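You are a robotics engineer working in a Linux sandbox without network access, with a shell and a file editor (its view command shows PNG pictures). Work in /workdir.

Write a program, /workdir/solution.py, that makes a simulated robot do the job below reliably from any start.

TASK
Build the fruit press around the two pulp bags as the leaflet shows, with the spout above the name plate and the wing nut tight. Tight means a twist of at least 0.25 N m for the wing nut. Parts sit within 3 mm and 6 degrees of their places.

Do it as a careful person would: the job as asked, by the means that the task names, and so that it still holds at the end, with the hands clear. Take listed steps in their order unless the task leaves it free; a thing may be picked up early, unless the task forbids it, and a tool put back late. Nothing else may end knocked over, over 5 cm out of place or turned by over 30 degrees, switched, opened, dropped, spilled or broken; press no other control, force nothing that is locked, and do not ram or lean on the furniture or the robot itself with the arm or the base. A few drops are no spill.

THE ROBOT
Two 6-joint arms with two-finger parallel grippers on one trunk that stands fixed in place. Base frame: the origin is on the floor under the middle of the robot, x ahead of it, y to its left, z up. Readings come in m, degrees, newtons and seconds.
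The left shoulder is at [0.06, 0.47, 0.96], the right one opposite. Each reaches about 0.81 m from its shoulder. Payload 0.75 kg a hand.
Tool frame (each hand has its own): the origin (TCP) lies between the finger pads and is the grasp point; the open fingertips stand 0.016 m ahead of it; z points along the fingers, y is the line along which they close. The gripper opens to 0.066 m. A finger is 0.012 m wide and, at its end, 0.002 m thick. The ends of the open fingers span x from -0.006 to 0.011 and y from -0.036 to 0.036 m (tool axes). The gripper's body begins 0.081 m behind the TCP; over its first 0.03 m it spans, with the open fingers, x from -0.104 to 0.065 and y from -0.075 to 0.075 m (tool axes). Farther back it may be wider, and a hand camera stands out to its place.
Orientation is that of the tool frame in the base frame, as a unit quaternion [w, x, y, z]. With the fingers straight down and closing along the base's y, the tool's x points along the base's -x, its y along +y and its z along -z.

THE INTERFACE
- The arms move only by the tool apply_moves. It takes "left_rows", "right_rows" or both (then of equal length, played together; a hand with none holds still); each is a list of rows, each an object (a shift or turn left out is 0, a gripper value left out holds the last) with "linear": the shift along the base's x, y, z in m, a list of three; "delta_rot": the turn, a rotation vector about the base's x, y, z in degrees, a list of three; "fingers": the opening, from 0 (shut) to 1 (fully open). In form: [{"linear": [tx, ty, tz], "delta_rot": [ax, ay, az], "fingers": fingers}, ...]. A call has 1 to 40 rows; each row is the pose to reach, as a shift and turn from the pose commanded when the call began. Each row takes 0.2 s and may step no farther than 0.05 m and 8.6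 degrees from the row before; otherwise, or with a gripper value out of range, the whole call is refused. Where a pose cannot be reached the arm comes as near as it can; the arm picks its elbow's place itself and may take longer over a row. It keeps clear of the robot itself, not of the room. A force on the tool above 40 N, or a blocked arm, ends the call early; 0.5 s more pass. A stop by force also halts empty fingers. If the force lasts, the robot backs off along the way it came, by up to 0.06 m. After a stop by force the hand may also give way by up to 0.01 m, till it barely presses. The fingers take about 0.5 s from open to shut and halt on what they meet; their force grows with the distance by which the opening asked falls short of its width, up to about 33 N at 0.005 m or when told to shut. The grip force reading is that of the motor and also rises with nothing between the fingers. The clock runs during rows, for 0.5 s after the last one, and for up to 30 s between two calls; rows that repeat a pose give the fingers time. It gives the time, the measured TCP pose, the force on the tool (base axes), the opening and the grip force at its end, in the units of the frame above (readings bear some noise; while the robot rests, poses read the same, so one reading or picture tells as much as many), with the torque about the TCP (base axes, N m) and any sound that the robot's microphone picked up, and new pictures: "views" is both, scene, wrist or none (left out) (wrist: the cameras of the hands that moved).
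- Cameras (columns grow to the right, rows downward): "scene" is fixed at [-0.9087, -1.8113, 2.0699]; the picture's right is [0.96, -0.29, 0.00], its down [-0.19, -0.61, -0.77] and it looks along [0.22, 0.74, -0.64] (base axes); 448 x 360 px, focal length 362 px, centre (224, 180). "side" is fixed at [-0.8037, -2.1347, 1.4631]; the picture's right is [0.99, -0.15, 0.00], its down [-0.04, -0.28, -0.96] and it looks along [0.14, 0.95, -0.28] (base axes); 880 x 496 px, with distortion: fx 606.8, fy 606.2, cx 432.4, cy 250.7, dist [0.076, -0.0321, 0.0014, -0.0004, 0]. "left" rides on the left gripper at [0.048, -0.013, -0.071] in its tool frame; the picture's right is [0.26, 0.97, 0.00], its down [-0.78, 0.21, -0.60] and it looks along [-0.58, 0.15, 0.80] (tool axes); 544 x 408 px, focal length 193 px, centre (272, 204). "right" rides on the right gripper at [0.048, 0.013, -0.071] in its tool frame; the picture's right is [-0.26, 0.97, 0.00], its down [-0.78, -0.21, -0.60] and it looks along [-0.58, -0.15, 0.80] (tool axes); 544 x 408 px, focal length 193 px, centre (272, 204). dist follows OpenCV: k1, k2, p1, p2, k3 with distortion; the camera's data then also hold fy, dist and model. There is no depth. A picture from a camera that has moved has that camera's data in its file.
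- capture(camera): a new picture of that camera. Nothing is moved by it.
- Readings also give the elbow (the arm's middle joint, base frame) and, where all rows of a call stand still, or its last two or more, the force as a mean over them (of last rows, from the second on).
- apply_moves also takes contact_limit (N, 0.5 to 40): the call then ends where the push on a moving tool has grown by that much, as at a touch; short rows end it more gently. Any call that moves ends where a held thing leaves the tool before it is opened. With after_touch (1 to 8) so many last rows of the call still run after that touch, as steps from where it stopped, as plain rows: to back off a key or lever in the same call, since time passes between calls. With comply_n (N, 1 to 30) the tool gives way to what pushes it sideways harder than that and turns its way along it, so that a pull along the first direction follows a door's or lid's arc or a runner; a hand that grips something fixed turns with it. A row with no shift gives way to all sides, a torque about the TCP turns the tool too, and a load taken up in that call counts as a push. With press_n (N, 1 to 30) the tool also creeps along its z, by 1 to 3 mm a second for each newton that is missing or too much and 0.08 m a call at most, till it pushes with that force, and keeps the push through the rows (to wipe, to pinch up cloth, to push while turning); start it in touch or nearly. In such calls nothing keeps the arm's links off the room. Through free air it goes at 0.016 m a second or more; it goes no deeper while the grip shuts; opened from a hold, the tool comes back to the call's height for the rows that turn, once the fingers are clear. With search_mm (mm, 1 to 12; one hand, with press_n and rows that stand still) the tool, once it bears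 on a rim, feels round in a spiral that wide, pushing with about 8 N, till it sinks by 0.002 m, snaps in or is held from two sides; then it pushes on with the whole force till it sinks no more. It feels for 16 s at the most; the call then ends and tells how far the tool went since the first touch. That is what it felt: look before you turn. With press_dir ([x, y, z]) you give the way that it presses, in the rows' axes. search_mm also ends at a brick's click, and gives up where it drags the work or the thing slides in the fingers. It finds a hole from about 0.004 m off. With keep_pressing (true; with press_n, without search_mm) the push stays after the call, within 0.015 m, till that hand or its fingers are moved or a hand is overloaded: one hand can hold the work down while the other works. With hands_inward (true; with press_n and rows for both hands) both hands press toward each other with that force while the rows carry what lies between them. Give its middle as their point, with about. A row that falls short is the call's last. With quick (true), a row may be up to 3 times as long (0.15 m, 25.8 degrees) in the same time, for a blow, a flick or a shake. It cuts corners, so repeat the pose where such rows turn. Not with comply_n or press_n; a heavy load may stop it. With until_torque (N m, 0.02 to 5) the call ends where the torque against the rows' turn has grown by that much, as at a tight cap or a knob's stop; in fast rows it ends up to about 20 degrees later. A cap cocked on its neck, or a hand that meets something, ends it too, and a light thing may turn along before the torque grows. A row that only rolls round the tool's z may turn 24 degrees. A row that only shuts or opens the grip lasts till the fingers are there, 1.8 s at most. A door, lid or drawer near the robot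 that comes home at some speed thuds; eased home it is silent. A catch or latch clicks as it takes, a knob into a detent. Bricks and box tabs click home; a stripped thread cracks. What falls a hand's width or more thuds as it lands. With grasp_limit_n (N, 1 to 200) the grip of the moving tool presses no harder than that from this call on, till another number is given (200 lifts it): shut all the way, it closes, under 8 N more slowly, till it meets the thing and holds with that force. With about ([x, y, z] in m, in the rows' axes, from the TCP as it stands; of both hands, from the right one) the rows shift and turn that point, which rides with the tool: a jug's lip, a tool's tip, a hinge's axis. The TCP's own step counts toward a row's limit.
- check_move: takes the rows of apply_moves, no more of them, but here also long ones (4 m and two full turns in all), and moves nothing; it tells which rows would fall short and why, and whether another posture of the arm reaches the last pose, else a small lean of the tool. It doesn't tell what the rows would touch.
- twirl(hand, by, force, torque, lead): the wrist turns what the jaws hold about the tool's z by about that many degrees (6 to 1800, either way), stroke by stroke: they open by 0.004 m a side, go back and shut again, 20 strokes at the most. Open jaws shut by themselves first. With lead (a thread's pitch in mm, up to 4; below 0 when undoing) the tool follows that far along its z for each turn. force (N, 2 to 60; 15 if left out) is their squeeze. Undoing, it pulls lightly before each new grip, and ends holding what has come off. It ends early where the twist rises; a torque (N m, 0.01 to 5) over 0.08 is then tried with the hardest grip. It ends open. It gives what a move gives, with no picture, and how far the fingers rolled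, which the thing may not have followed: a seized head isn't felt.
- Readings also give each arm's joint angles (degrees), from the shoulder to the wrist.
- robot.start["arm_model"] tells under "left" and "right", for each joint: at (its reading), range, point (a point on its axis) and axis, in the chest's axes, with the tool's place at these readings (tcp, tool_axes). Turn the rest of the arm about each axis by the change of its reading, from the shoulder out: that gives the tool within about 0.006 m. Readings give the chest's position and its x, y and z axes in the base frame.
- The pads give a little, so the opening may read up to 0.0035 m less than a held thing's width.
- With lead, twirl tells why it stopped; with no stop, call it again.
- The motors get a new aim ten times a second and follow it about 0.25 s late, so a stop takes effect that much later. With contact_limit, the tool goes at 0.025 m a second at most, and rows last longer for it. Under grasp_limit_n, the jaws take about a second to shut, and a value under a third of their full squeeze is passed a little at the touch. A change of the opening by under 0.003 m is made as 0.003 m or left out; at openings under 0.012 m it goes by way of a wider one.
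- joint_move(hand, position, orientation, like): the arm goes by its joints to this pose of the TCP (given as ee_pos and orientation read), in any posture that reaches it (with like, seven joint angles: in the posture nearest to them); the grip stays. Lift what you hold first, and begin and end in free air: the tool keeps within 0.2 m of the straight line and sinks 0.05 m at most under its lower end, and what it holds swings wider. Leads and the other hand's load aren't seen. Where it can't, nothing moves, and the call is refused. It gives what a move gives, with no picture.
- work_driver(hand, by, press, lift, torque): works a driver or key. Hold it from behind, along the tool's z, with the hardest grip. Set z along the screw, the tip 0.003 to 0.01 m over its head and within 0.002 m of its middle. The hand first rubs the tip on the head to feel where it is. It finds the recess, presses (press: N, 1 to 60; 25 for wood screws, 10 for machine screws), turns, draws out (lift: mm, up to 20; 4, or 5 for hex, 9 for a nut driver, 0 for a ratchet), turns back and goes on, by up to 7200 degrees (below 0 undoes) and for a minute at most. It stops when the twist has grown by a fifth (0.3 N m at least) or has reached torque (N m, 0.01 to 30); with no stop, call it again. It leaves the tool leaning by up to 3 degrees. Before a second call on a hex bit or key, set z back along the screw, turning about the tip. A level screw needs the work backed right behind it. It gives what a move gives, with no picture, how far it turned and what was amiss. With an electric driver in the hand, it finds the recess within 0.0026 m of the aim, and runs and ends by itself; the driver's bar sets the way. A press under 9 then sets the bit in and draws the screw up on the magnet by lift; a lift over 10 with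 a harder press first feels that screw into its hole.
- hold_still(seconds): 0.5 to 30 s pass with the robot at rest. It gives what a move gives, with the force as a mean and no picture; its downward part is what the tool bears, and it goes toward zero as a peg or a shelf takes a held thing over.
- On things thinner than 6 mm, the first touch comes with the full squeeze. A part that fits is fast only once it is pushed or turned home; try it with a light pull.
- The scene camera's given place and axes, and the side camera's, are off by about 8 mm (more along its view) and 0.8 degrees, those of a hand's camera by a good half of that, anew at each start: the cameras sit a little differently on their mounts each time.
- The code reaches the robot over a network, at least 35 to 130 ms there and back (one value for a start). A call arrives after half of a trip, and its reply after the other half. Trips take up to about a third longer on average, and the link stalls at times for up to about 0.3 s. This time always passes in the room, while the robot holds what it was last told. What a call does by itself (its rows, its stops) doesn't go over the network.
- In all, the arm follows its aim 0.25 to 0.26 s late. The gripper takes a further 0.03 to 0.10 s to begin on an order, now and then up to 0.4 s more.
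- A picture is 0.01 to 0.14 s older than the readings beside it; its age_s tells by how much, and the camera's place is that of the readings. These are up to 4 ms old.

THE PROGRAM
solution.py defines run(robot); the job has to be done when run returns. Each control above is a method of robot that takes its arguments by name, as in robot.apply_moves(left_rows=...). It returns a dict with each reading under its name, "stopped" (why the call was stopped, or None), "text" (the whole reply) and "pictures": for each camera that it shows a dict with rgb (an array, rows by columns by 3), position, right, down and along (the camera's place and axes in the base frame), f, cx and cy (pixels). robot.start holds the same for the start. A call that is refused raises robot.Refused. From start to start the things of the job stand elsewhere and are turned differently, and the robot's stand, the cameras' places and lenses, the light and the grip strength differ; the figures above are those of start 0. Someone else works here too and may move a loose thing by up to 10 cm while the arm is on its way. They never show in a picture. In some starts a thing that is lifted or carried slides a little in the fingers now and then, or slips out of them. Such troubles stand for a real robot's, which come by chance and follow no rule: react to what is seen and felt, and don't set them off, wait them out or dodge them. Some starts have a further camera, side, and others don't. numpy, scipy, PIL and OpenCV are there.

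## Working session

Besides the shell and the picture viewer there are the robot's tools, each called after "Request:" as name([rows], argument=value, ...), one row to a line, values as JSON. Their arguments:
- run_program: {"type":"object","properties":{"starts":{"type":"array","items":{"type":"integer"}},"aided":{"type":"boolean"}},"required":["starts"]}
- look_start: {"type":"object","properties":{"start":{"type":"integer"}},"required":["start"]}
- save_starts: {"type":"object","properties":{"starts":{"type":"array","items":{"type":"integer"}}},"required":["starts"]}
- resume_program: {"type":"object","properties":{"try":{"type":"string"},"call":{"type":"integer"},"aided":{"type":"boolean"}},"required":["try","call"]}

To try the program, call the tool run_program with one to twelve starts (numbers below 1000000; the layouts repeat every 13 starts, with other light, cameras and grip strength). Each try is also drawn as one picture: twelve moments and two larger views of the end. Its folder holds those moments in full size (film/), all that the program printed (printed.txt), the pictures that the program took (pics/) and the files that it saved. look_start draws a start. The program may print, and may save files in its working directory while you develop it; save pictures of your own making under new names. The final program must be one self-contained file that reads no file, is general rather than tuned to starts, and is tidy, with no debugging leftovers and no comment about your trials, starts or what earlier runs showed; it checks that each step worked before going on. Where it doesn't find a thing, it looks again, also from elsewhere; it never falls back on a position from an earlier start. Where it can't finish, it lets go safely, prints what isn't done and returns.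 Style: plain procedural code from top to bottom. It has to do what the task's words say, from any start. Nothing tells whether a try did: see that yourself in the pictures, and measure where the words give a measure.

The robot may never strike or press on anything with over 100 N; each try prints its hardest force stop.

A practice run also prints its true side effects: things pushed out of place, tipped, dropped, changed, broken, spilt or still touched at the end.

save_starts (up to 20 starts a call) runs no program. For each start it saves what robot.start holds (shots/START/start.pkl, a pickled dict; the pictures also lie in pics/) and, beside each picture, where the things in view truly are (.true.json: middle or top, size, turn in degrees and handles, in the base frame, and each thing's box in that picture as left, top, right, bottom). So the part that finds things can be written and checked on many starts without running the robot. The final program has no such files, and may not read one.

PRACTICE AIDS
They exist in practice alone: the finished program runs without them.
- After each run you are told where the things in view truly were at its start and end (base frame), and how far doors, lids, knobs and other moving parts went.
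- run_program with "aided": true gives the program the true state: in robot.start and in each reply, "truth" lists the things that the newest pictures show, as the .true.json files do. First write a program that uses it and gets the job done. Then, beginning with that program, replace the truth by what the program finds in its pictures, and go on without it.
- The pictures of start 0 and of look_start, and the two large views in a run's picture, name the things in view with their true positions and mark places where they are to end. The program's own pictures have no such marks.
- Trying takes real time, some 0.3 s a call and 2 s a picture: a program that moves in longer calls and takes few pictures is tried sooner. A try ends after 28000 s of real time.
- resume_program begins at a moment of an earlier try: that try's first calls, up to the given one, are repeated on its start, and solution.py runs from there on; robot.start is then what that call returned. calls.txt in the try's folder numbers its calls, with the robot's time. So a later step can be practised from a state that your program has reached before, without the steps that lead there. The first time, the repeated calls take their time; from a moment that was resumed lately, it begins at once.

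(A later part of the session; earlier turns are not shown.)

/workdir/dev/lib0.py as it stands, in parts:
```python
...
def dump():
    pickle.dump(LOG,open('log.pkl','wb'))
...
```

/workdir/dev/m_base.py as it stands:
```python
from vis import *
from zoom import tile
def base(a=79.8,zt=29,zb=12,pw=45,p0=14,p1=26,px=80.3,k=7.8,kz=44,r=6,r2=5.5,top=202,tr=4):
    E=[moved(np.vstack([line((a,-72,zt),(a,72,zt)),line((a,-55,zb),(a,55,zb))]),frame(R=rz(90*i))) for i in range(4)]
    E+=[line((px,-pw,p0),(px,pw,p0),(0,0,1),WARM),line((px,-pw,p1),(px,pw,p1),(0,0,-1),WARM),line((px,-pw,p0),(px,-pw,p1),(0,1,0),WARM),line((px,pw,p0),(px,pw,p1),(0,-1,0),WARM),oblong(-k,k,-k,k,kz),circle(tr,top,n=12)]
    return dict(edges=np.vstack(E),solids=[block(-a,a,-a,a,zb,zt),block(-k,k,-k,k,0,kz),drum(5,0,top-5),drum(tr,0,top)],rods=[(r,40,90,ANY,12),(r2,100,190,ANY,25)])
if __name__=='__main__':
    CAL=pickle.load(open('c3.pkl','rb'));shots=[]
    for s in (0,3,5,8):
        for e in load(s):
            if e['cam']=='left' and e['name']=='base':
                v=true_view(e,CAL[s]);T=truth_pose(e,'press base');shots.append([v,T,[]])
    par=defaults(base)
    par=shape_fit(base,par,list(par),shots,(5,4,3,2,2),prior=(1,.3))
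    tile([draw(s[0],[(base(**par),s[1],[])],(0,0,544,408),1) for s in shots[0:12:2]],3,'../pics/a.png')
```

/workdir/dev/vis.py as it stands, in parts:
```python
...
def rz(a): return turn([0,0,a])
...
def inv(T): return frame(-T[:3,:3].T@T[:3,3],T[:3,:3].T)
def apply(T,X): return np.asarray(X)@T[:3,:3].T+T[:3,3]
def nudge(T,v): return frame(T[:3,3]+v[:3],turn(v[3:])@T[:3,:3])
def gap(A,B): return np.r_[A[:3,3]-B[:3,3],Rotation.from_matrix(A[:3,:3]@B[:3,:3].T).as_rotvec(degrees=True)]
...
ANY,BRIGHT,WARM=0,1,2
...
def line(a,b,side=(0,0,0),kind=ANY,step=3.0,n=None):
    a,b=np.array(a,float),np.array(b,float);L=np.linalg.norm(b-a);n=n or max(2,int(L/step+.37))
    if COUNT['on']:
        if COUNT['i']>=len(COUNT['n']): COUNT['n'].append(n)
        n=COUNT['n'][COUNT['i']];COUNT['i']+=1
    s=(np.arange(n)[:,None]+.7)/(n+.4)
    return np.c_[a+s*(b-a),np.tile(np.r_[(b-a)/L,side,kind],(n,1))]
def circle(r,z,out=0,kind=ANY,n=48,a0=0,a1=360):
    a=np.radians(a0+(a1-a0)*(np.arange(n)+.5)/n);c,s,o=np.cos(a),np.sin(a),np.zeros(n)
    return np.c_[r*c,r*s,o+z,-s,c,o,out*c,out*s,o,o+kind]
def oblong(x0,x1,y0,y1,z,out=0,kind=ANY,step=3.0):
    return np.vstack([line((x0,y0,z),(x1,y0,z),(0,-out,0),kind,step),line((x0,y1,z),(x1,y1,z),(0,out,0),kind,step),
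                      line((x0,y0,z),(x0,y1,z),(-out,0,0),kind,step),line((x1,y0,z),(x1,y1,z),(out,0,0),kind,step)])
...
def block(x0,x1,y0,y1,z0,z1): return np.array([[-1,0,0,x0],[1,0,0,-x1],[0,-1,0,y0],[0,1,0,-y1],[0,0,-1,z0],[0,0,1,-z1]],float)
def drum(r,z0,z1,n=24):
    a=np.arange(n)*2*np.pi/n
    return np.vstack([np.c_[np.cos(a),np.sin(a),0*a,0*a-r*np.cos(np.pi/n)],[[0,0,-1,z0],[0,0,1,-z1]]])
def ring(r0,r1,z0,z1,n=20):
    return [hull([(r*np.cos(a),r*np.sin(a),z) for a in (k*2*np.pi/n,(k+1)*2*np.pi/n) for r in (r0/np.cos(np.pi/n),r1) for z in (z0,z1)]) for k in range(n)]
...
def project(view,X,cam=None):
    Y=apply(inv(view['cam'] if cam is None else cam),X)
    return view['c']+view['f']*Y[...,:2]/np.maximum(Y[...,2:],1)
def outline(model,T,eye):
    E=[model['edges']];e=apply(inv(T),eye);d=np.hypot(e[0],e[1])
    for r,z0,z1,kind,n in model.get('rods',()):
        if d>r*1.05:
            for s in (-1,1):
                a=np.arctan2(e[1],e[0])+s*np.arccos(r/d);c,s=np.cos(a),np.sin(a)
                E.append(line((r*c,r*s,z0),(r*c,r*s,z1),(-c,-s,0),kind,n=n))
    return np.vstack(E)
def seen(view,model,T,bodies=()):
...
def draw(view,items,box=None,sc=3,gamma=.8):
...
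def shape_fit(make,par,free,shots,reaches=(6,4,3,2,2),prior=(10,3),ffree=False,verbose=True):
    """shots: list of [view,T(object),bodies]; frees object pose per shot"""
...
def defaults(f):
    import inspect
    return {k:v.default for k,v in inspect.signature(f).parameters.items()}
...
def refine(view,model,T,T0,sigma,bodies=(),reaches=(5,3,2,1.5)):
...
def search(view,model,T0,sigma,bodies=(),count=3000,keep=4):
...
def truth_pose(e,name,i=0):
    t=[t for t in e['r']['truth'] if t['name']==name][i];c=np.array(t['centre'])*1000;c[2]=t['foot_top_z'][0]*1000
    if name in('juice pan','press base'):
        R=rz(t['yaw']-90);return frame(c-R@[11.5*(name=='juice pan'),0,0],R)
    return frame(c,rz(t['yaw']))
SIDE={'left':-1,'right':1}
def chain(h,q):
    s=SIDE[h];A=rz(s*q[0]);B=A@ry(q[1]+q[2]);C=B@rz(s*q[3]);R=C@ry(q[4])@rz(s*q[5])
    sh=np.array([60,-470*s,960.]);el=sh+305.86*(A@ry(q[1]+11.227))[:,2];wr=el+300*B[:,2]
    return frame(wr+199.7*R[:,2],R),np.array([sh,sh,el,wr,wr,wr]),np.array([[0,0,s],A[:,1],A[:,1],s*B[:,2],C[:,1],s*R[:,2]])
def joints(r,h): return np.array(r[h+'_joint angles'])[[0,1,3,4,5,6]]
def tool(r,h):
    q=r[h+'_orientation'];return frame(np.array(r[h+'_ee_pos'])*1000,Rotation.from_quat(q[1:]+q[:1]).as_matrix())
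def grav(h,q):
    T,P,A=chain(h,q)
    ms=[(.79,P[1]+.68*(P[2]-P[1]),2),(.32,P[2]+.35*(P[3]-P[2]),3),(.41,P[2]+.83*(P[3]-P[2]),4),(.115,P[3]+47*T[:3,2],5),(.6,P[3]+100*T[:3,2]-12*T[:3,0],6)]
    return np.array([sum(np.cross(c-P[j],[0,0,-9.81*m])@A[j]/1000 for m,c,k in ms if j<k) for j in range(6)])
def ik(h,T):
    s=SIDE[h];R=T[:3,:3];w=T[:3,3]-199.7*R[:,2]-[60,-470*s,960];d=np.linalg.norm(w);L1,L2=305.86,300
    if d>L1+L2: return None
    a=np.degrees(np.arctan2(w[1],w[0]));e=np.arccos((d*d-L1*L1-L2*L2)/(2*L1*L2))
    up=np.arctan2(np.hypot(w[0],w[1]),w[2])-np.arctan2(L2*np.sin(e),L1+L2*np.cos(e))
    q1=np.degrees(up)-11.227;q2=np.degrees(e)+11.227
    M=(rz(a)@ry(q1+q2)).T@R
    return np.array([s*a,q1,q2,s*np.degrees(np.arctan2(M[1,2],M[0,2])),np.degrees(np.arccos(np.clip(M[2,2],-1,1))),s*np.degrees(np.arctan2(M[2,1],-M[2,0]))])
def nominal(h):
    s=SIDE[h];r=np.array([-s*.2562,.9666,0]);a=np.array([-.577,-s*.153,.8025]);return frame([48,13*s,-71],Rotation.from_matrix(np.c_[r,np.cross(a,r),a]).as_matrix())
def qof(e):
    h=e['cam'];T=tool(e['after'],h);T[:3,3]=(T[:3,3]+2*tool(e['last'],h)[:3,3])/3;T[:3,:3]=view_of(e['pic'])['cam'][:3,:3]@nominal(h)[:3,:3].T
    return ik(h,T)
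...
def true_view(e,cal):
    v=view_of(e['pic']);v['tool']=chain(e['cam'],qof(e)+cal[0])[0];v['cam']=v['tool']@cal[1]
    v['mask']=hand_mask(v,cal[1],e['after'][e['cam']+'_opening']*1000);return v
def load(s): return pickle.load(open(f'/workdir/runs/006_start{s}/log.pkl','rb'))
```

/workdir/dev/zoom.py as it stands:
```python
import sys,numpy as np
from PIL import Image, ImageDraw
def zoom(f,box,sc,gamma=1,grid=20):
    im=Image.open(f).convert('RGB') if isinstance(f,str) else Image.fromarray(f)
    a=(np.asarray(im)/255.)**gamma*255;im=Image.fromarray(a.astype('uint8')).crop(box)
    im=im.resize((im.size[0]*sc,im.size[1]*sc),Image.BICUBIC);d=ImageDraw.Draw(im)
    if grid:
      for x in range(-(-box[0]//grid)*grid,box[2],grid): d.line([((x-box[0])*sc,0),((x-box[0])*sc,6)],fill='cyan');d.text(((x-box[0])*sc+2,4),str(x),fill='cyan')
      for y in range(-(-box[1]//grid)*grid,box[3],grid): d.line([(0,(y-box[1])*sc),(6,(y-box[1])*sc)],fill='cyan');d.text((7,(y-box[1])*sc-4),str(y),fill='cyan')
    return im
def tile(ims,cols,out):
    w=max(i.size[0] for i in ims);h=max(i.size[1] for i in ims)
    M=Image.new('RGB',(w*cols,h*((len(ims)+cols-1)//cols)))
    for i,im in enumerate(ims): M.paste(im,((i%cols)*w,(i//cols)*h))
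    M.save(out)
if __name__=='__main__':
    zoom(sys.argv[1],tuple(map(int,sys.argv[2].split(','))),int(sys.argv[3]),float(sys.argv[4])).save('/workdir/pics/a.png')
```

Request:
run_program(starts=[0,3], aided=true)

```text
start 0: the program ran to its end; ended at 540 s after 228 calls; force stops 0; side effects: none; picture: runs/007_start0/film.png
truly, at the start (base frame, m): press base middle [0.547, 0.023, 0.851], turned -88.0 degrees; juice pan middle [0.541, 0.205, 0.763], turned -86.0 degrees; pulp bag middle [0.634, 0.364, 0.781], turned -2.0 degrees; pulp bag middle [0.636, 0.424, 0.781], turned -2.0 degrees; basket stave middle [0.557, -0.141, 0.798], turned -71.0 degrees; basket stave middle [0.574, -0.19, 0.798], turned -71.0 degrees; basket stave middle [0.591, -0.239, 0.798], turned -71.0 degrees; basket stave middle [0.607, -0.288, 0.798], turned -71.0 degrees; basket stave middle [0.611, -0.123, 0.798], turned -71.0 degrees; basket stave middle [0.627, -0.172, 0.798], turned -71.0 degrees; basket stave middle [0.644, -0.221, 0.798], turned -71.0 degrees; basket stave middle [0.66, -0.271, 0.798], turned -71.0 degrees; basket hoop middle [0.46, 0.425, 0.758], turned -72.0 degrees; pressing plate middle [0.496, -0.42, 0.765], turned -75.0 degrees; spacer block middle [0.484, -0.102, 0.759], turned -88.0 degrees; spacer block middle [0.484, -0.171, 0.759], turned -106.0 degrees
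truly, at the end (base frame, m): press base middle [0.547, 0.023, 0.851], turned -88.0 degrees; juice pan middle [0.541, 0.205, 0.763], turned -86.0 degrees; pulp bag middle [0.634, 0.364, 0.781], turned -2.0 degrees; pulp bag middle [0.636, 0.424, 0.781], turned -2.0 degrees; basket stave middle [0.557, -0.141, 0.798], turned -71.0 degrees; basket stave middle [0.574, -0.19, 0.798], turned -71.0 degrees; basket stave middle [0.591, -0.239, 0.798], turned -71.0 degrees; basket stave middle [0.607, -0.288, 0.798], turned -71.0 degrees; basket stave middle [0.611, -0.123, 0.798], turned -71.0 degrees; basket stave middle [0.627, -0.172, 0.798], turned -71.0 degrees; basket stave middle [0.644, -0.221, 0.798], turned -71.0 degrees; basket stave middle [0.66, -0.271, 0.798], turned -71.0 degrees; basket hoop middle [0.46, 0.425, 0.758], turned -72.0 degrees; pressing plate middle [0.496, -0.42, 0.765], turned -75.0 degrees; spacer block middle [0.484, -0.102, 0.759], turned -88.0 degrees; spacer block middle [0.484, -0.171, 0.759], turned -106.0 degrees
left [0.4  0.2  0.93] err [-1.4 -1.5 -4.1] [ 0.6159  0.5499 -0.2416] F [-1.3, -1.4, 3.4] [0.07, 0.05, 0.04] op 0.066 0.0 None [38.9, 1.3, 0.0, 125.1, -1.2, 14.5, -98.9] t 4.8
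right [ 0.33 -0.12  0.9 ] err [ -2.4  -5.8 -10.3] [-0.8509  1.3506 -0.0922] F [-4.5, -5.2, -0.7] [0.06, -0.05, 0.08] op 0.066 0.1 None [51.9, 22.3, 0.0, 92.5, 0.6, 66.8, 29.4] t 9.6
hold [0.3304, -0.1249, 0.8902] [0.3971, 0.2032, 0.9188]
hold [0.3304, -0.1249, 0.8903] [0.3972, 0.2032, 0.9189]
hold [0.3305, -0.1248, 0.8903] [0.3973, 0.2033, 0.919]
hold [0.3305, -0.1248, 0.8904] [0.3974, 0.2033, 0.919]
hold [0.3305, -0.1248, 0.8905] [0.3975, 0.2034, 0.9191]
hold [0.3306, -0.1248, 0.8905] [0.3975, 0.2034, 0.9191]
[0, 0, -0.01] [0.3309, -0.1244, 0.8905] stopped in row 1 (right hand): the force on the tool changed by as much as was asked; the commanded pose now lies on the row's line, as far along as the tool got
  then [0.3298, -0.1252, 0.889]
[0, 0, 0.01] [0.3299, -0.125, 0.889] stopped in row 1 (right hand): the force on the tool changed by as much as was asked; the commanded pose now lies on the row's line, as far along as the tool got
  then [0.33, -0.1248, 0.8872]
[0, 0, -0.01] [0.3307, -0.1242, 0.8872] stopped in row 1 (right hand): the force on the tool changed by as much as was asked; the commanded pose now lies on the row's line, as far along as the tool got
  then [0.3299, -0.1253, 0.8859]
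[0.01, 0, 0] [0.3323, -0.1248, 0.887] stopped in row 1 (right hand): the force on the tool changed by as much as was asked; the commanded pose now lies on the row's line, as far along as the tool got
  then [0.3305, -0.126, 0.8854]
[0, 0, 0.01] [0.3312, -0.1256, 0.8854] stopped in row 1 (right hand): the force on the tool changed by as much as was asked; the commanded pose now lies on the row's line, as far along as the tool got
  then [0.3308, -0.1258, 0.8841]

start 3: the program ran to its end; ended at 540 s after 228 calls; force stops 0; side effects: none; picture: runs/007_start3/film.png
truly, at the start (base frame, m): press base middle [0.561, -0.191, 0.851], turned -86.0 degrees; juice pan middle [0.506, 0.014, 0.763], turned -88.0 degrees; pulp bag middle [0.711, 0.178, 0.781], turned 14.0 degrees; pulp bag middle [0.696, 0.236, 0.781], turned 14.0 degrees; basket stave middle [0.564, -0.336, 0.798], turned -89.0 degrees; basket stave middle [0.565, -0.388, 0.798], turned -89.0 degrees; basket stave middle [0.566, -0.44, 0.798], turned -89.0 degrees; basket stave middle [0.567, -0.492, 0.798], turned -89.0 degrees; basket stave middle [0.62, -0.335, 0.798], turned -89.0 degrees; basket stave middle [0.621, -0.387, 0.798], turned -89.0 degrees; basket stave middle [0.622, -0.439, 0.798], turned -89.0 degrees; basket stave middle [0.623, -0.491, 0.798], turned -89.0 degrees; basket hoop middle [0.419, 0.235, 0.758], turned -88.0 degrees; pressing plate middle [0.537, -0.585, 0.765], turned -79.0 degrees; spacer block middle [0.402, -0.247, 0.759], turned -91.0 degrees; spacer block middle [0.49, -0.349, 0.759], turned -91.0 degrees
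truly, at the end (base frame, m): press base middle [0.561, -0.191, 0.851], turned -86.0 degrees; juice pan middle [0.506, 0.014, 0.763], turned -88.0 degrees; pulp bag middle [0.711, 0.178, 0.781], turned 14.0 degrees; pulp bag middle [0.696, 0.236, 0.781], turned 14.0 degrees; basket stave middle [0.564, -0.336, 0.798], turned -89.0 degrees; basket stave middle [0.565, -0.388, 0.798], turned -89.0 degrees; basket stave middle [0.566, -0.44, 0.798], turned -89.0 degrees; basket stave middle [0.567, -0.492, 0.798], turned -89.0 degrees; basket stave middle [0.62, -0.335, 0.798], turned -89.0 degrees; basket stave middle [0.621, -0.387, 0.798], turned -89.0 degrees; basket stave middle [0.622, -0.439, 0.798], turned -89.0 degrees; basket stave middle [0.623, -0.491, 0.798], turned -89.0 degrees; basket hoop middle [0.419, 0.235, 0.758], turned -88.0 degrees; pressing plate middle [0.537, -0.585, 0.765], turned -79.0 degrees; spacer block middle [0.402, -0.247, 0.759], turned -91.0 degrees; spacer block middle [0.49, -0.349, 0.759], turned -91.0 degrees
left [0.4  0.2  0.93] err [-0.9 -1.2 -7.7] [ 1.2688  1.28   -0.3504] F [5.0, -5.1, -0.7] [0.03, 0.07, 0.03] op 0.0661 0.1 None [38.7, 1.9, 0.0, 124.7, -0.6, 15.2, -99.7] t 4.8
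right [ 0.33 -0.12  0.9 ] err [-4.  -6.6 -8.7] [-1.2111  0.8115  0.245 ] F [-4.2, -5.5, -0.8] [-0.11, 0.0, 0.05] op 0.0661 0.1 None [52.3, 21.8, 0.0, 92.9, -0.1, 66.8, 29.7] t 7.6
hold [0.3294, -0.1248, 0.8914] [0.3986, 0.2032, 0.9236]
hold [0.3296, -0.1247, 0.8915] [0.3978, 0.2027, 0.9234]
hold [0.3297, -0.1246, 0.8915] [0.3978, 0.2028, 0.9234]
hold [0.3298, -0.1245, 0.8916] [0.3978, 0.2029, 0.9234]
hold [0.3299, -0.1245, 0.8916] [0.3979, 0.2029, 0.9234]
hold [0.33, -0.1244, 0.8918] [0.3979, 0.203, 0.9234]
[0, 0, -0.01] [0.3303, -0.1241, 0.8918] stopped in row 1 (right hand): the force on the tool changed by as much as was asked; the commanded pose now lies on the row's line, as far along as the tool got
  then [0.3305, -0.1234, 0.8904]
[0, 0, 0.01] [0.3308, -0.123, 0.8904] stopped in row 1 (right hand): the force on the tool changed by as much as was asked; the commanded pose now lies on the row's line, as far along as the tool got
  then [0.3297, -0.1248, 0.8893]
[0, 0, -0.01] [0.3298, -0.1244, 0.8885] stopped in row 1 (right hand): the force on the tool changed by as much as was asked; the commanded pose now lies on the row's line, as far along as the tool got
  then [0.3287, -0.1262, 0.8856]
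[0.01, 0, 0] [0.3307, -0.1248, 0.8883] stopped in row 1 (right hand): the force on the tool changed by as much as was asked; the commanded pose now lies on the row's line, as far along as the tool got
  then [0.3291, -0.1267, 0.8854]
[0, 0, 0.01] [0.3294, -0.1262, 0.8857] stopped in row 1 (right hand): the force on the tool changed by as much as was asked; the commanded pose now lies on the row's line, as far along as the tool got
  then [0.3284, -0.1274, 0.8824]
```

```bash
cd /workdir/dev; cat > p3.py <<'E'
from vis import *
for s in (0,3):
  L=pickle.load(open(f'../runs/007_start{s}/log.pkl','rb'))
  for h in ('left','right'):
    for name in dict.fromkeys(e['name'] for e in L):
        E=[e for e in L if e['name']==name][2:]
        d=np.array([ik(h,tool(e['r'],h))-e['u'][h] for e in E]);A=rz(SIDE[h]*E[0]['u'][h][0])
        c=np.array([gap(tool(e['r'],h),chain(h,e['u'][h])[0]) for e in E]);c=np.c_[c[:,:3]@A,c[:,3:]@A]
        print(s,h,f'{name:8}',d.mean(0).round(2),d.std(0).round(2),c.std(0).round(2))
E
python p3.py
```

```text
0 left direct   [-0.16  1.    0.13  0.66  0.33 -0.92] [0.28 0.24 0.25 0.61 0.21 0.58] [1.38 2.01 2.37 0.19 0.4  0.28]
0 left one      [-0.43  0.53  0.73  0.55  0.15 -0.98] [0.12 0.08 0.15 0.76 0.17 0.79] [0.45 0.5  0.36 0.16 0.09 0.14]
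0 left oneslow  [-0.39  0.52  0.74  0.3   0.18 -0.68] [0.1  0.06 0.12 0.76 0.18 0.74] [0.27 0.51 0.36 0.21 0.09 0.18]
0 left dith1    [ 0.03  1.14  0.25  0.35  0.31 -0.65] [0.11 0.06 0.09 0.66 0.2  0.72] [0.69 0.96 0.61 0.15 0.2  0.23]
0 left dith2    [-0.02  1.08  0.35  0.55  0.31 -0.85] [0.09 0.09 0.1  0.76 0.18 0.8 ] [0.76 0.78 0.81 0.16 0.2  0.19]
0 left dith3    [-0.01  1.06  0.33  0.7   0.17 -0.99] [0.06 0.06 0.08 0.53 0.18 0.51] [0.38 0.7  0.46 0.14 0.15 0.14]
0 left two      [ 0.    0.93  0.31  0.43  0.26 -0.69] [0.07 0.07 0.12 0.5  0.18 0.53] [0.76 0.78 0.69 0.19 0.19 0.2 ]
0 right direct   [-0.3   1.22  0.55  0.41 -0.2  -0.28] [0.24 0.34 0.21 0.19 0.18 0.23] [1.52 1.79 3.   0.18 0.46 0.32]
0 right one      [-0.57  0.55  1.15  0.31 -0.31 -0.63] [0.09 0.12 0.18 0.09 0.14 0.19] [0.56 0.53 0.33 0.08 0.1  0.14]
0 right oneslow  [-0.62  0.51  1.19  0.39 -0.37 -0.65] [0.09 0.13 0.16 0.11 0.16 0.18] [0.38 0.47 0.42 0.11 0.13 0.13]
0 right dith1    [-0.3   1.43  0.52  0.41 -0.09 -0.3 ] [0.06 0.07 0.1  0.06 0.1  0.11] [0.65 0.36 0.51 0.05 0.15 0.11]
0 right dith2    [-0.32  1.28  0.55  0.38 -0.1  -0.25] [0.06 0.1  0.12 0.11 0.18 0.1 ] [0.83 0.48 0.51 0.1  0.21 0.13]
0 right dith3    [-0.28  1.2   0.63  0.37 -0.17 -0.23] [0.04 0.07 0.09 0.06 0.18 0.13] [0.66 0.35 0.4  0.06 0.17 0.11]
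0 right two      [-0.33  1.2   0.56  0.34 -0.27 -0.26] [0.09 0.12 0.14 0.13 0.12 0.16] [0.46 0.48 0.43 0.12 0.11 0.11]
3 left direct   [-0.04  0.7  -0.16  0.23  1.24 -0.5 ] [0.27 0.24 0.32 0.8  0.22 0.73] [1.74 2.17 2.42 0.25 0.41 0.34]
3 left one      [-0.32 -0.08  0.55 -0.11  0.98 -0.35] [0.13 0.08 0.12 0.62 0.21 0.66] [0.43 0.55 0.68 0.14 0.16 0.14]
3 left oneslow  [-0.33 -0.07  0.51  0.07  1.03 -0.53] [0.09 0.11 0.14 0.57 0.21 0.54] [0.56 0.46 0.56 0.17 0.14 0.14]
3 left dith1    [ 0.1   0.59 -0.07  0.45  1.06 -0.86] [0.09 0.1  0.16 0.62 0.18 0.63] [0.92 0.81 1.01 0.18 0.21 0.2 ]
3 left dith2    [ 0.04  0.55 -0.03  0.31  1.12 -0.76] [0.08 0.14 0.13 0.58 0.21 0.57] [0.9  0.68 0.95 0.19 0.23 0.19]
3 left dith3    [ 0.05  0.51 -0.03  0.68  1.1  -1.03] [0.11 0.09 0.08 0.78 0.14 0.83] [0.49 1.04 0.77 0.15 0.16 0.22]
3 left two      [ 0.05  0.34 -0.03  0.22  1.06 -0.67] [0.08 0.11 0.15 0.82 0.16 0.84] [0.67 0.76 0.76 0.18 0.15 0.19]
3 right direct   [ 0.    0.96  0.86 -0.15 -0.49 -0.08] [0.25 0.4  0.26 0.17 0.18 0.2 ] [1.6  1.94 3.05 0.15 0.51 0.29]
3 right one      [-0.43  0.36  1.19 -0.17 -0.51 -0.47] [0.1  0.14 0.15 0.12 0.16 0.21] [0.48 0.59 0.65 0.12 0.14 0.15]
3 right oneslow  [-0.38  0.34  1.26 -0.16 -0.57 -0.46] [0.09 0.11 0.14 0.18 0.16 0.19] [0.46 0.6  0.45 0.16 0.13 0.16]
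3 right dith1    [-0.    1.18  0.71 -0.1  -0.47 -0.11] [0.11 0.14 0.15 0.07 0.13 0.11] [0.57 0.8  0.73 0.07 0.15 0.11]
3 right dith2    [-0.01  1.12  0.63 -0.07 -0.36 -0.13] [0.08 0.11 0.13 0.1  0.13 0.13] [0.69 0.67 0.7  0.09 0.14 0.14]
3 right dith3    [-0.    1.02  0.73 -0.12 -0.43 -0.06] [0.05 0.11 0.13 0.08 0.14 0.11] [0.58 0.36 0.72 0.08 0.13 0.09]
3 right two      [-0.03  0.97  0.82 -0.13 -0.49 -0.11] [0.09 0.13 0.19 0.08 0.17 0.18] [1.01 0.66 0.62 0.07 0.18 0.14]
```

```bash
cd /workdir/dev; cat > c4.py <<'E'
from vis import *
from m_base import base
from scipy.optimize import least_squares
from zoom import tile
B=base(a=79.8,zt=29,zb=14.2,pw=45.5,p0=14.3,p1=29,px=80.1,k=8.1,kz=48,r=5.75,r2=5.3,top=202,tr=4)
CAL={}
for s in (0,3,5,8):
    E=[e for e in load(s) if e['cam']=='right' and e['name']=='base'];D=[];x=np.zeros(15);M0=nominal('right');P=truth_pose(E[0],'press base')
    for k,e in enumerate(E+E):
        if k==len(E): D=[]
        v=true_view(e,(x[:6],nudge(M0,x[6:12])));sg=[18]*3+[3]*3 if k<len(E) and len(D)<3 else [4]*3+[1]*3
        T,qual,A,n=search(v,B,P,sg,count=8000)
        print(f'{qual:.2f}/{n}',end=' ')
        if qual>.55: D.append((qof(e),inv(v['cam'])@T,np.linalg.cholesky(np.linalg.inv(np.linalg.inv(A+np.eye(6)*1e-3)+np.diag([.1]*3+[.01]*3))).T))
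        def res(x):
            return np.r_[np.ravel([W@gap(chain('right',q+x[:6])[0]@nudge(M0,x[6:12])@Z,nudge(P,np.r_[x[12:14],0,0,0,x[14]])) for q,Z,W in D]),x/[2,1.5,1.5,5,1.5,3,5,5,5,.3,.3,.3,.3,.3,.3]]
        if D and (k<len(E) or k==2*len(E)-1): o=least_squares(res,x,loss='soft_l1',f_scale=2);x=o.x
    print('\n',s,x.round(2),o.fun[:-15].reshape(-1,6).std(1).round(1))
    CAL[s]=x[:6],nudge(M0,x[6:12])
pickle.dump(CAL,open('c4.pkl','wb'))
E
time python c4.py
```

```text
0.71/297 0.80/327 0.72/377 0.76/385 0.80/333 0.75/380 0.70/342 0.69/352 0.70/352 0.72/381 0.75/428 0.67/346 0.72/303 0.80/349 0.72/378 0.76/385 0.81/328 0.75/381 0.70/344 0.69/353 0.70/353 0.72/381 0.75/428 0.67/346 
 0 [-0.88 -0.24 -0.    2.22  0.81 -0.64  8.28  5.87 -0.96 -0.01  0.11 -0.02 -0.09 -0.06 -0.24] [0.6 1.  1.  1.6 1.  1.1 1.  0.7 0.8 1.5 0.7 1. ]
0.66/392 0.75/339 0.63/431 0.55/260 0.62/429 0.64/312 0.56/302 0.52/292 0.54/305 0.57/320 0.71/365 0.64/338 0.66/392 0.75/342 0.63/428 0.56/260 0.62/429 0.64/311 0.56/301 0.52/292 0.54/305 0.58/320 0.71/365 0.66/336 
 3 [-0.57  0.4  -0.85  0.8   2.21  1.91  3.85 -1.42  2.1   0.2  -0.17  0.03 -0.58 -0.2  -0.51] [1.5 1.1 1.2 4.3 1.3 1.5 2.7 1.5 2.1 3.2]
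0.78/262 0.60/331 0.76/337 0.81/363 0.83/356 0.80/315 0.74/337 0.77/362 0.65/316 0.72/324 0.65/415 0.73/380 0.78/261 0.58/317 0.76/337 0.80/371 0.84/347 0.80/318 0.74/338 0.77/362 0.65/316 0.72/324 0.65/415 0.73/379 
 5 [-0.51  0.14 -0.46  0.81  2.31  0.62  1.02 -0.99 -3.78 -0.05  0.26  0.01 -3.58 -0.72 -0.59] [0.9 3.9 1.9 2.  0.8 1.6 1.1 1.3 1.3 0.8 1.3 1.1]
0.52/410 0.64/364 0.63/312 0.55/306 0.57/405 0.75/301 0.74/383 0.64/416 0.68/236 0.60/409 0.67/301 0.57/288 0.53/404 0.65/347 0.63/309 0.56/299 0.56/406 0.75/301 0.74/383 0.64/416 0.69/235 0.60/409 0.67/302 0.56/285 
 8 [-1.16  0.32 -0.54  1.92  2.88  0.6  -4.61  4.71 -0.5   0.13 -0.25 -0.01 -3.82 -0.88 -0.48] [1.3 1.2 1.4 0.8 0.9 1.2 1.1 0.8 1.  1.6 5.5]
real	1m28.862s
user	1m25.965s
sys	0m2.353s
```

```bash
cd /workdir/dev; python - <<'E'
from vis import *
for s in range(13):
    r=pickle.load(open(f'../shots/{s}/start.pkl','rb'))
    print(s,r['chest position'],[ (gap(chain(h,joints(r,h))[0],tool(r,h))).round(1) for h in SIDE],[round(r['pictures'][h]['f'],1) for h in SIDE],list(r['pictures']))
print(r['arm_model']['right'])
print({k:v for k,v in r['pictures']['left'].items() if k!='rgb'})
E
```

```text
0 [-0.0001, -0.0001, 0.9602] [array([-0.2,  0.1,  0.2,  0. ,  0.2,  0. ]), array([-0.1, -0. ,  0.5, -0. ,  0.1,  0. ])] [192.6, 192.6] ['scene', 'right', 'left', 'side']
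1 [0.0, -0.0001, 0.9601] [array([0.2, 0.1, 0.1, 0. , 0. , 0. ]), array([-0.1, -0.2,  0.4,  0. ,  0. , -0. ])] [192.6, 192.6] ['scene', 'right', 'left', 'side']
2 [-0.0, -0.0001, 0.96] [array([-0.6, -0.2,  0.5,  0.1,  0.1, -0.1]), array([ 0.2,  0.1, -0.1, -0. ,  0.1,  0.1])] [192.6, 192.6] ['scene', 'right', 'left', 'side']
3 [0.0, -0.0, 0.9599] [array([ 0.2, -0. ,  0.7, -0. ,  0. ,  0. ]), array([ 0.1, -0.2,  0.2, -0.1,  0.1,  0.1])] [192.6, 192.6] ['scene', 'right', 'left', 'side']
4 [-0.0001, 0.0001, 0.9598] [array([-0.1,  0.2,  0.1, -0. ,  0. , -0.1]), array([-0. ,  0. ,  0.1,  0.1, -0.1, -0. ])] [192.6, 192.6] ['scene', 'right', 'left', 'side']
5 [-0.0, 0.0001, 0.96] [array([-0.2,  0.1,  0.1, -0. ,  0.1,  0. ]), array([ 0.1, -0.1,  0.3,  0. ,  0. ,  0.1])] [192.6, 192.6] ['scene', 'right', 'left', 'side']
6 [0.0001, 0.0, 0.9602] [array([ 0.2,  0. ,  0.5, -0.2, -0.1,  0. ]), array([-0.1,  0.2, -0.5, -0.1,  0. ,  0.1])] [192.6, 192.6] ['scene', 'right', 'left', 'side']
7 [0.0, 0.0001, 0.9601] [array([ 0. , -0.3, -0.1, -0.1,  0.1, -0.1]), array([-0.4, -0.2,  0.1, -0. , -0. ,  0.1])] [192.6, 192.6] ['scene', 'right', 'left', 'side']
8 [0.0001, -0.0001, 0.9601] [array([-0.1,  0.1, -0.1, -0. ,  0.1, -0.1]), array([-0.5,  0.3,  0.1,  0. ,  0.1,  0.1])] [192.6, 192.6] ['scene', 'right', 'left', 'side']
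9 [-0.0001, -0.0, 0.9598] [array([-0. , -0.3, -0. , -0.1, -0. , -0.1]), array([-0.2, -0.1, -0. ,  0. ,  0.1,  0.1])] [192.6, 192.6] ['scene', 'right', 'left', 'side']
10 [-0.0002, 0.0001, 0.96] [array([ 0.4,  0.1, -0. ,  0. , -0. ,  0. ]), array([-0.3, -0.2, -0.2, -0.1,  0. ,  0.1])] [192.6, 192.6] ['scene', 'right', 'left', 'side']
11 [-0.0001, -0.0003, 0.9599] [array([ 0.2,  0.1, -0.1,  0. , -0. ,  0.1]), array([-0. ,  0.1,  0.3, -0. , -0. , -0. ])] [192.6, 192.6] ['scene', 'right', 'left', 'side']
12 [-0.0, 0.0001, 0.9599] [array([ 0.3,  0. ,  0.1, -0.1,  0. ,  0. ]), array([ 0. , -0.2,  0.3,  0. ,  0. ,  0.1])] [192.6, 192.6] ['scene', 'right', 'left', 'side']
{'at': [-55.21, 2.01, 0.0, 95.05, -0.11, 84.5, -55.07], 'range': [[-175.0, 175.0], [-104.0, 70.0], [0.0, 0.0], [2.0, 178.0], [-175.0, 175.0], [-105.0, 126.0], [-175.0, 175.0]], 'point': [[0.06, -0.47, -0.048], [0.06, -0.47, 0.0], [0.06, -0.47, 0.0], [0.1, -0.5275, 0.2977], [0.2132, -0.6905, 0.2731], [0.2699, -0.772, 0.2609], [0.2681, -0.7698, 0.1562]], 'axis': [[0.0, 0.0, 1.0], [0.8212, 0.5706, 0.0], [0.0, 0.0, 0.0], [0.8212, 0.5706, 0.0], [0.5663, -0.815, -0.1229], [0.8211, 0.5708, -0.002], [-0.0172, 0.0212, -0.9996]], 'slides': [False, False, False, False, False, False, False], 'tcp': [0.2665, -0.7678, 0.0612], 'tool_axes': [[-0.9999, 0.0028, 0.0164], [0.0031, 0.9998, 0.0212], [-0.0164, 0.0212, -0.9996]]}
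{'position': array([0.302, 0.048, 1.081]), 'right': array([-0.253,  0.967,  0.022]), 'down': array([0.785, 0.192, 0.589]), 'along': array([ 0.565,  0.166, -0.808]), 'f': 192.6, 'cx': 272.0, 'cy': 204.0, 'age_s': 0.041}
```

```bash
cd /workdir/dev; python - <<'E'
import json,glob,collections
for s in range(13):
    d=json.load(open(f'../shots/{s}/pics/000_scene.true.json'));d=d if isinstance(d,list) else list(d.values())[0]
    o={}
    for t in d: o.setdefault(t['name'],[round(x*1000) for x in t['size']])
    print(s,list(o.values()))
E
cat > c5.py <<'E'
from vis import *
from m_base import base
from scipy.optimize import least_squares
B=base(a=79.8,zt=29,zb=14.2,pw=45.5,p0=14.3,p1=29,px=80.1,k=8.1,kz=48,r=5.75,r2=5.3,top=202,tr=4)
CAL=pickle.load(open('c4.pkl','rb'));OUT={}
for s in (0,3,5,8):
    E=[e for e in load(s) if e['cam']=='right'];D=[];x=np.zeros(18);M0=nominal('right');P=truth_pose(E[0],'press base')
    for e in E:
        v=true_view(e,CAL[s]);T,qual,A,n=refine(v,B,P,P,[4]*3+[1]*3)
        if qual>.5 and n>150: D.append((qof(e),inv(v['cam'])@T,np.linalg.cholesky(np.linalg.inv(np.linalg.inv(A+np.eye(6)*1e-3)+np.diag([.1]*3+[.01]*3))).T))
    for sb,sg in ((.3,.001),(20,.001),(.3,.3)):
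        def res(x):
            return np.r_[np.ravel([W@gap(chain('right',q+x[:6]+grav('right',q)*[0,x[15],x[16],0,x[17],0])[0]@nudge(M0,x[6:12])@Z,nudge(P,np.r_[x[12:14],0,0,0,x[14]])) for q,Z,W in D]),x/[2,1.5,1.5,5,1.5,3,5,5,5,.3,.3,.3,sb,sb,.3,sg,sg,sg*3]]
        o=least_squares(res,x,loss='soft_l1',f_scale=2)
        print(s,len(D),o.x.round(2),round(o.cost))
E
time python c5.py
```

```text
0 19 [-0.88 -0.26  0.04  2.21  0.79 -0.67  8.23  5.9  -0.98 -0.01  0.12 -0.02 -0.11 -0.08 -0.19 -0.   -0.    0.  ] 90
0 19 [-0.62 -0.27  0.06  2.2   0.79 -0.67  8.21  5.91 -1.07 -0.01  0.12 -0.02 -2.53  2.08  0.06 -0.   -0.    0.  ] 89
0 19 [-0.88  0.26 -0.41  2.21  0.85 -0.69  8.28  5.89 -1.26 -0.01  0.11 -0.02  0.06  0.09 -0.19 -0.05  0.09 -0.09] 83
3 16 [-0.49  0.22 -0.56  0.78  2.14  1.87  3.66 -0.39  1.88  0.42 -0.13  0.02 -2.18 -0.32 -0.34 -0.   -0.    0.  ] 94
3 16 [-0.14  0.17 -0.39  0.74  2.13  1.85  3.81 -0.43  1.    0.41 -0.15  0.02 -5.15  1.83  0.03 -0.   -0.    0.  ] 76
3 16 [-0.53  0.71 -0.56  0.77  2.21  1.86  3.63 -0.34  1.9   0.42 -0.13  0.02 -1.   -0.27 -0.36 -0.05 -0.09  0.28] 84
5 18 [-0.55 -0.02 -0.3   0.81  2.18  0.53  1.06 -1.63 -3.65 -0.2   0.34  0.01 -1.99 -0.7  -0.4  -0.    0.    0.  ] 223
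5 18 [-0.1  -0.19 -0.01  0.8   2.12  0.56  1.02 -1.62 -3.99 -0.19  0.33  0.01 -6.4   1.93  0.01 -0.    0.    0.  ] 204
5 18 [-0.57  0.38 -0.73  0.81  2.15  0.62  1.1  -1.76 -3.03 -0.21  0.33  0.01 -1.1  -0.56 -0.51 -0.06  0.11  0.5 ] 211
8 9 [-1.46  0.24 -0.6   2.25  2.82 -0.14 -5.67  5.05 -0.26  0.3  -0.04 -0.02 -0.2  -0.13 -0.35 -0.   -0.    0.  ] 116
8 9 [-1.02  0.16 -0.4   2.18  2.8  -0.08 -5.67  5.27 -0.86  0.31 -0.05 -0.02 -4.38  2.17  0.03 -0.    0.    0.  ] 113
8 9 [-1.42  0.79 -1.19  2.14  2.84 -0.08 -5.34  5.   -0.34  0.26 -0.16 -0.02 -0.08 -0.03 -0.29 -0.06  0.12  0.25] 112Traceback (most recent call last):
  File "<stdin>", line 5, in <module>
TypeError: 'float' object is not iterable

real	0m49.243s
user	0m48.819s
sys	0m0.229s
```

```bash
cd /workdir/dev; python - <<'E'
import json,glob,collections
for s in range(13):
    d=json.load(open(f'../shots/{s}/pics/000_scene.true.json'));d=d if isinstance(d,list) else list(d.values())[0]
    o={}
    for t in d: o.setdefault(t['name'],(t['size'],t['foot_top_z'][1]))
    if s<4: print(s,list(o.values()))
print(d[0])
from vis import *
from zoom import tile,zoom
C={'right':pickle.load(open('c4.pkl','rb')),'left':pickle.load(open('c3.pkl','rb'))}
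ims=[]
for s in (0,3,5,8):
    X,Y=np.meshgrid(np.arange(100,950,2.),np.arange(600,-800,-2.));W=np.dstack([X,Y,0*X+750]);st=[]
    for e in load(s):
        v=true_view(e,C[e['cam']][s]);u=project(v,W).astype(np.float32);ok=apply(inv(v['cam']),W)[...,2]>10
        im=cv2.remap(v['img'],u[...,0],u[...,1],cv2.INTER_LINEAR);m=cv2.remap((~v['mask']).astype(np.uint8),u[...,0],u[...,1],cv2.INTER_NEAREST)>0
        im[~(m&ok)]=np.nan;st.append(im.astype(np.float16))
    ims.append(zoom(np.nan_to_num(np.nanmedian(np.array(st[10:],np.float32),0)).astype(np.uint8),(0,0,425,700),1,1,50))
tile(ims,4,'../pics/a.png')
E
```

```text
Traceback (most recent call last):
  File "<stdin>", line 5, in <module>
TypeError: 'float' object is not iterable
```

```bash
cd /workdir/dev; python - <<'E' 2>&1 | grep -v Warn
from vis import *
from zoom import tile,zoom
C={'right':pickle.load(open('c4.pkl','rb')),'left':pickle.load(open('c3.pkl','rb'))}
ims=[]
for s in (0,3,5,8):
    X,Y=np.meshgrid(np.arange(100,950,2.),np.arange(600,-800,-2.));W=np.dstack([X,Y,0*X+750]);st=[];o={}
    for e in load(s):
        for t in e['r']['truth']: o.setdefault(t['name'],(t['size'],t['foot_top_z'][1]))
        v=true_view(e,C[e['cam']][s]);u=project(v,W).astype(np.float32);ok=apply(inv(v['cam']),W)[...,2]>10
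        im=cv2.remap(v['img'],u[...,0],u[...,1],cv2.INTER_LINEAR);m=cv2.remap((~v['mask']).astype(np.uint8),u[...,0],u[...,1],cv2.INTER_NEAREST)>0
        im[~(m&ok)]=np.nan;st.append(im.astype(np.float16))
    print(list(o.values()))
    ims.append(zoom(np.nan_to_num(np.nanmedian(np.array(st[10:],np.float32),0)).astype(np.uint8),(0,0,425,700),1,1,50))
tile(ims,4,'../pics/a.png')
E
```

```text
[([0.16, 0.16, 0.202], 0.952), ([0.15, 0.173, 0.026], 0.776), ([0.056, 0.029, 0.054], 0.808), ([0.03, 0.01, 0.085], 0.841), ([0.121, 0.121, 0.016], 0.766), ([0.084, 0.084, 0.03], 0.78), ([0.048, 0.046, 0.018], 0.768)]
[([0.16, 0.16, 0.202], 0.952), ([0.15, 0.173, 0.026], 0.776), ([0.056, 0.029, 0.054], 0.808), ([0.03, 0.01, 0.085], 0.841), ([0.121, 0.121, 0.016], 0.766), ([0.084, 0.084, 0.03], 0.78), ([0.048, 0.046, 0.018], 0.768)]
[([0.16, 0.16, 0.202], 0.952), ([0.15, 0.173, 0.026], 0.776), ([0.056, 0.029, 0.054], 0.808), ([0.03, 0.01, 0.085], 0.841), ([0.121, 0.121, 0.016], 0.766), ([0.084, 0.084, 0.03], 0.78), ([0.048, 0.046, 0.018], 0.768)]
[([0.16, 0.16, 0.202], 0.952), ([0.15, 0.173, 0.026], 0.776), ([0.056, 0.029, 0.054], 0.808), ([0.03, 0.01, 0.085], 0.841), ([0.121, 0.121, 0.016], 0.766), ([0.084, 0.084, 0.03], 0.78), ([0.048, 0.046, 0.018], 0.768)]
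```

View /workdir/pics/a.png

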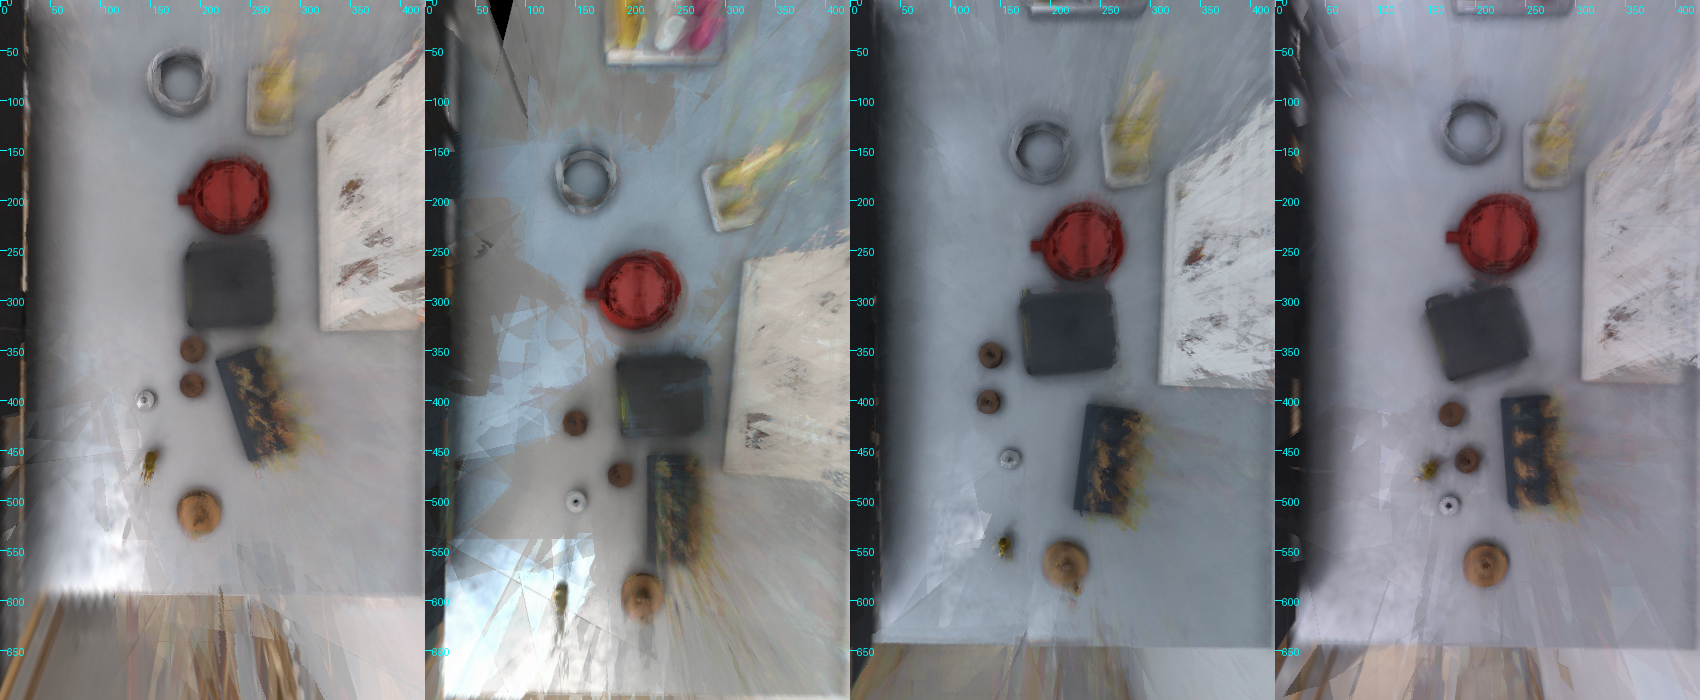

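```bash
cd /workdir/dev; cat > m_rest.py <<'E'
from vis import *
from zoom import tile
C={'right':pickle.load(open('c4.pkl','rb')),'left':pickle.load(open('c3.pkl','rb'))}
def spacer(R=23.4,r=7,h=18,Rb=23.4): return dict(edges=np.vstack([circle(R,h,-1,ANY,40),circle(r,h,1,BRIGHT,16),circle(Rb,0,-1,WARM,40)]),solids=[drum(R-.5,0,h)],rods=[(R,1,h-1,WARM,5)])
def plate(R=42,r=7,h=12,rb=16,H=30,Rb=42): return dict(edges=np.vstack([circle(R,h,-1,ANY,60),circle(r,H,1,BRIGHT,16),circle(rb,H,-1,ANY,30),circle(Rb,0,-1,WARM,60)]),solids=[drum(R-.5,0,h),drum(rb-.5,0,H)],rods=[(R,1,h-1,WARM,4)])
def hoop(R=60.5,r=43.5,h=16,Rb=60.5,hb=0): return dict(edges=np.vstack([circle(R,h,-1,ANY,72),circle(r,h,1,ANY,60),circle(Rb,hb,-1,ANY,60)]),solids=HO)
HO=ring(44,60.3,13.5,16)+ring(57,60.3,0,16)
def stave(w=15,t=5,h=85,wt=14.5,tt=4.5): return dict(edges=np.vstack([oblong(-wt,wt,-tt,tt,h)]+[line((a*w,b*t,22),(a*w,b*t,82),n=14) for a in (-1,1) for b in (-1,1)]),solids=[block(-14.4,14.4,-4.4,4.4,0,84)])
def rack(a=104,b=40,h=22): return dict(edges=np.vstack([oblong(-a,a,-b,b,h,step=4),oblong(-a,a,-b,b,0,step=4)]),solids=[block(-a,a,-b,b,0,h)]+[block(x-15.5,x+15.5,y-5.5,y+5.5,0,91) for x in (-78,-26,26,78) for y in (-28,28)])
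if __name__=='__main__':
    LG={s:load(s) for s in (0,3,5,8)};ims=[]
    for f,nm,tn,fixed in ((spacer,'spacer','spacer block','h'),(plate,'plate','pressing plate','H'),(hoop,'hoop','basket hoop','h'),(stave,'rack','basket stave','h'),(rack,'rack','basket stave','')):
        shots=[]
        for s in LG:
            for e in LG[s]:
                if e['name']!=nm: continue
                v=true_view(e,C[e['cam']][s]);Ts=[truth_pose(e,tn,i) for i in range(sum(t['name']==tn for t in e['r']['truth']))]
                if f is rack:
                    if len(Ts)<8: continue
                    T=np.mean(Ts,0);T[2,3]=750;T[:3,:3]=Ts[0][:3,:3];shots.append([v,T,[]])
                elif f is stave: shots+=[[v,T,[(stave()['solids'],U) for U in Ts if U is not T]] for T in Ts[1:3]]
                else: shots+=[[v,T,[]] for T in Ts if np.linalg.norm(T[:3,3]-v['cam'][:3,3])<260 and len(seen(v,f(),T)[0])>50]
        par=defaults(f);par=shape_fit(f,par,[k for k in par if k!=fixed],shots,(5,4,3,2,2),prior=(2,2,.3,.1,.1,.5))
        shots.sort(key=lambda s:np.linalg.norm(s[1][:3,3]-s[0]['cam'][:3,3]))
        ims+=[draw(s[0],[(f(**par),s[1],s[2])],sc=3).resize((400,330)) for s in shots[:2]]
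    tile(ims,4,'../pics/a.png')
E
python m_rest.py | cut -c1-200
```

```text
R=23.71(0.02) r=6.35(0.03) Rb=22.07(0.73) df -0.0 med [0.36 0.21 0.22 0.22 0.18 0.33 0.22 0.4  0.36 0.56 0.35 0.36 0.25 0.21 0.17 0.14 0.12 0.22 0.28 0.19 0.25 0.26 0.14]Traceback (most recent call last):
  File "/workdir/dev/m_rest.py", line 23, in <module>
    par=defaults(f);par=shape_fit(f,par,[k for k in par if k!=fixed],shots,(5,4,3,2,2),prior=(2,2,.3,.1,.1,.5))
                        ~~~~~~~~~^^^^^^^^^^^^^^^^^^^^^^^^^^^^^^^^^^^^^^^^^^^^^^^^^^^^^^^^^^^^^^^^^^^^^^^^^^^^^^
  File "/workdir/dev/vis.py", line 123, in shape_fit
    r=one(m,i,v[i],fs);rs.append(r[:-6][M[i][3]>0])
  File "/workdir/dev/vis.py", line 117, in one
    X=outline(m,T,vw['cam'][:3,3])[idx,:3]
      ~~~~~~~~~~~~~~~~~~~~~~~~~~~~^^^^^^^^
IndexError: index 166 is out of bounds for axis 0 with size 166
```

```bash
cd /workdir/dev; sed -i 's/        if d>r\*1.05:/        if True:/; s/np.arccos(r\/d)/np.arccos(min(1,r\/d))/' vis.py; python m_rest.py | cut -c1-160
```

```text
R=23.71(0.02) r=6.35(0.03) Rb=22.07(0.73) df -0.0 med [0.36 0.21 0.22 0.22 0.18 0.33 0.22 0.4  0.36 0.56 0.35 0.36 0.25 0.21 0.17 0.14 0.12 0.22 0.28 0.18 0.26 
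R=41.91(0.03) r=6.48(0.04) h=12.04(0.08) rb=16.97(0.03) Rb=41.27(0.05) df -0.0 med [0.19 0.17 0.17 0.25 0.32 0.33 0.32 0.21 0.43 0.15 0.48 0.53 0.64 0.47]
R=60.06(0.04) r=45.50(0.03) Rb=59.93(0.06) hb=0.02(0.17) df -0.0 med [0.28 0.18 0.15 0.2  0.19 0.18 0.15 0.16 0.19 0.23 0.16 0.18 0.21 0.17 0.19 0.24]
w=14.87(0.02) t=4.46(0.02) wt=14.94(0.02) tt=4.12(0.01) df 0.0 med [0.17 0.08 0.49 0.22 0.07 0.16 0.2  0.26 0.31 0.14 0.18 0.3  0.2  0.13 0.48 0.56 0.4  0.17 0.
 0.27 0.44 0.21 0.27 0.27 0.23 0.17 0.17 0.32 0.17 0.27 0.35 0.12 0.18 0.36 0.23 0.27 0.14 0.38 0.36 0.09 0.24 0.12 0.2  0.14 0.14 0.14 0.1  0.15 0.16 0.09 0.2 
 0.31 0.24 0.1  0.25 0.15 0.19 0.11 0.12 0.24 0.45 0.09 0.11 0.14 0.14]
a=101.88(0.06) b=39.87(0.03) h=25.62(0.09) df 0.0 med [0.4  0.24 0.11 0.2  0.1  0.28 0.23 0.14 0.11 0.46 0.19 0.13 0.34 0.17 0.6  0.43 0.24 0.31 0.57 0.31 0.11 
 0.23 0.16 0.35 0.24 0.45 0.18 0.49]
```

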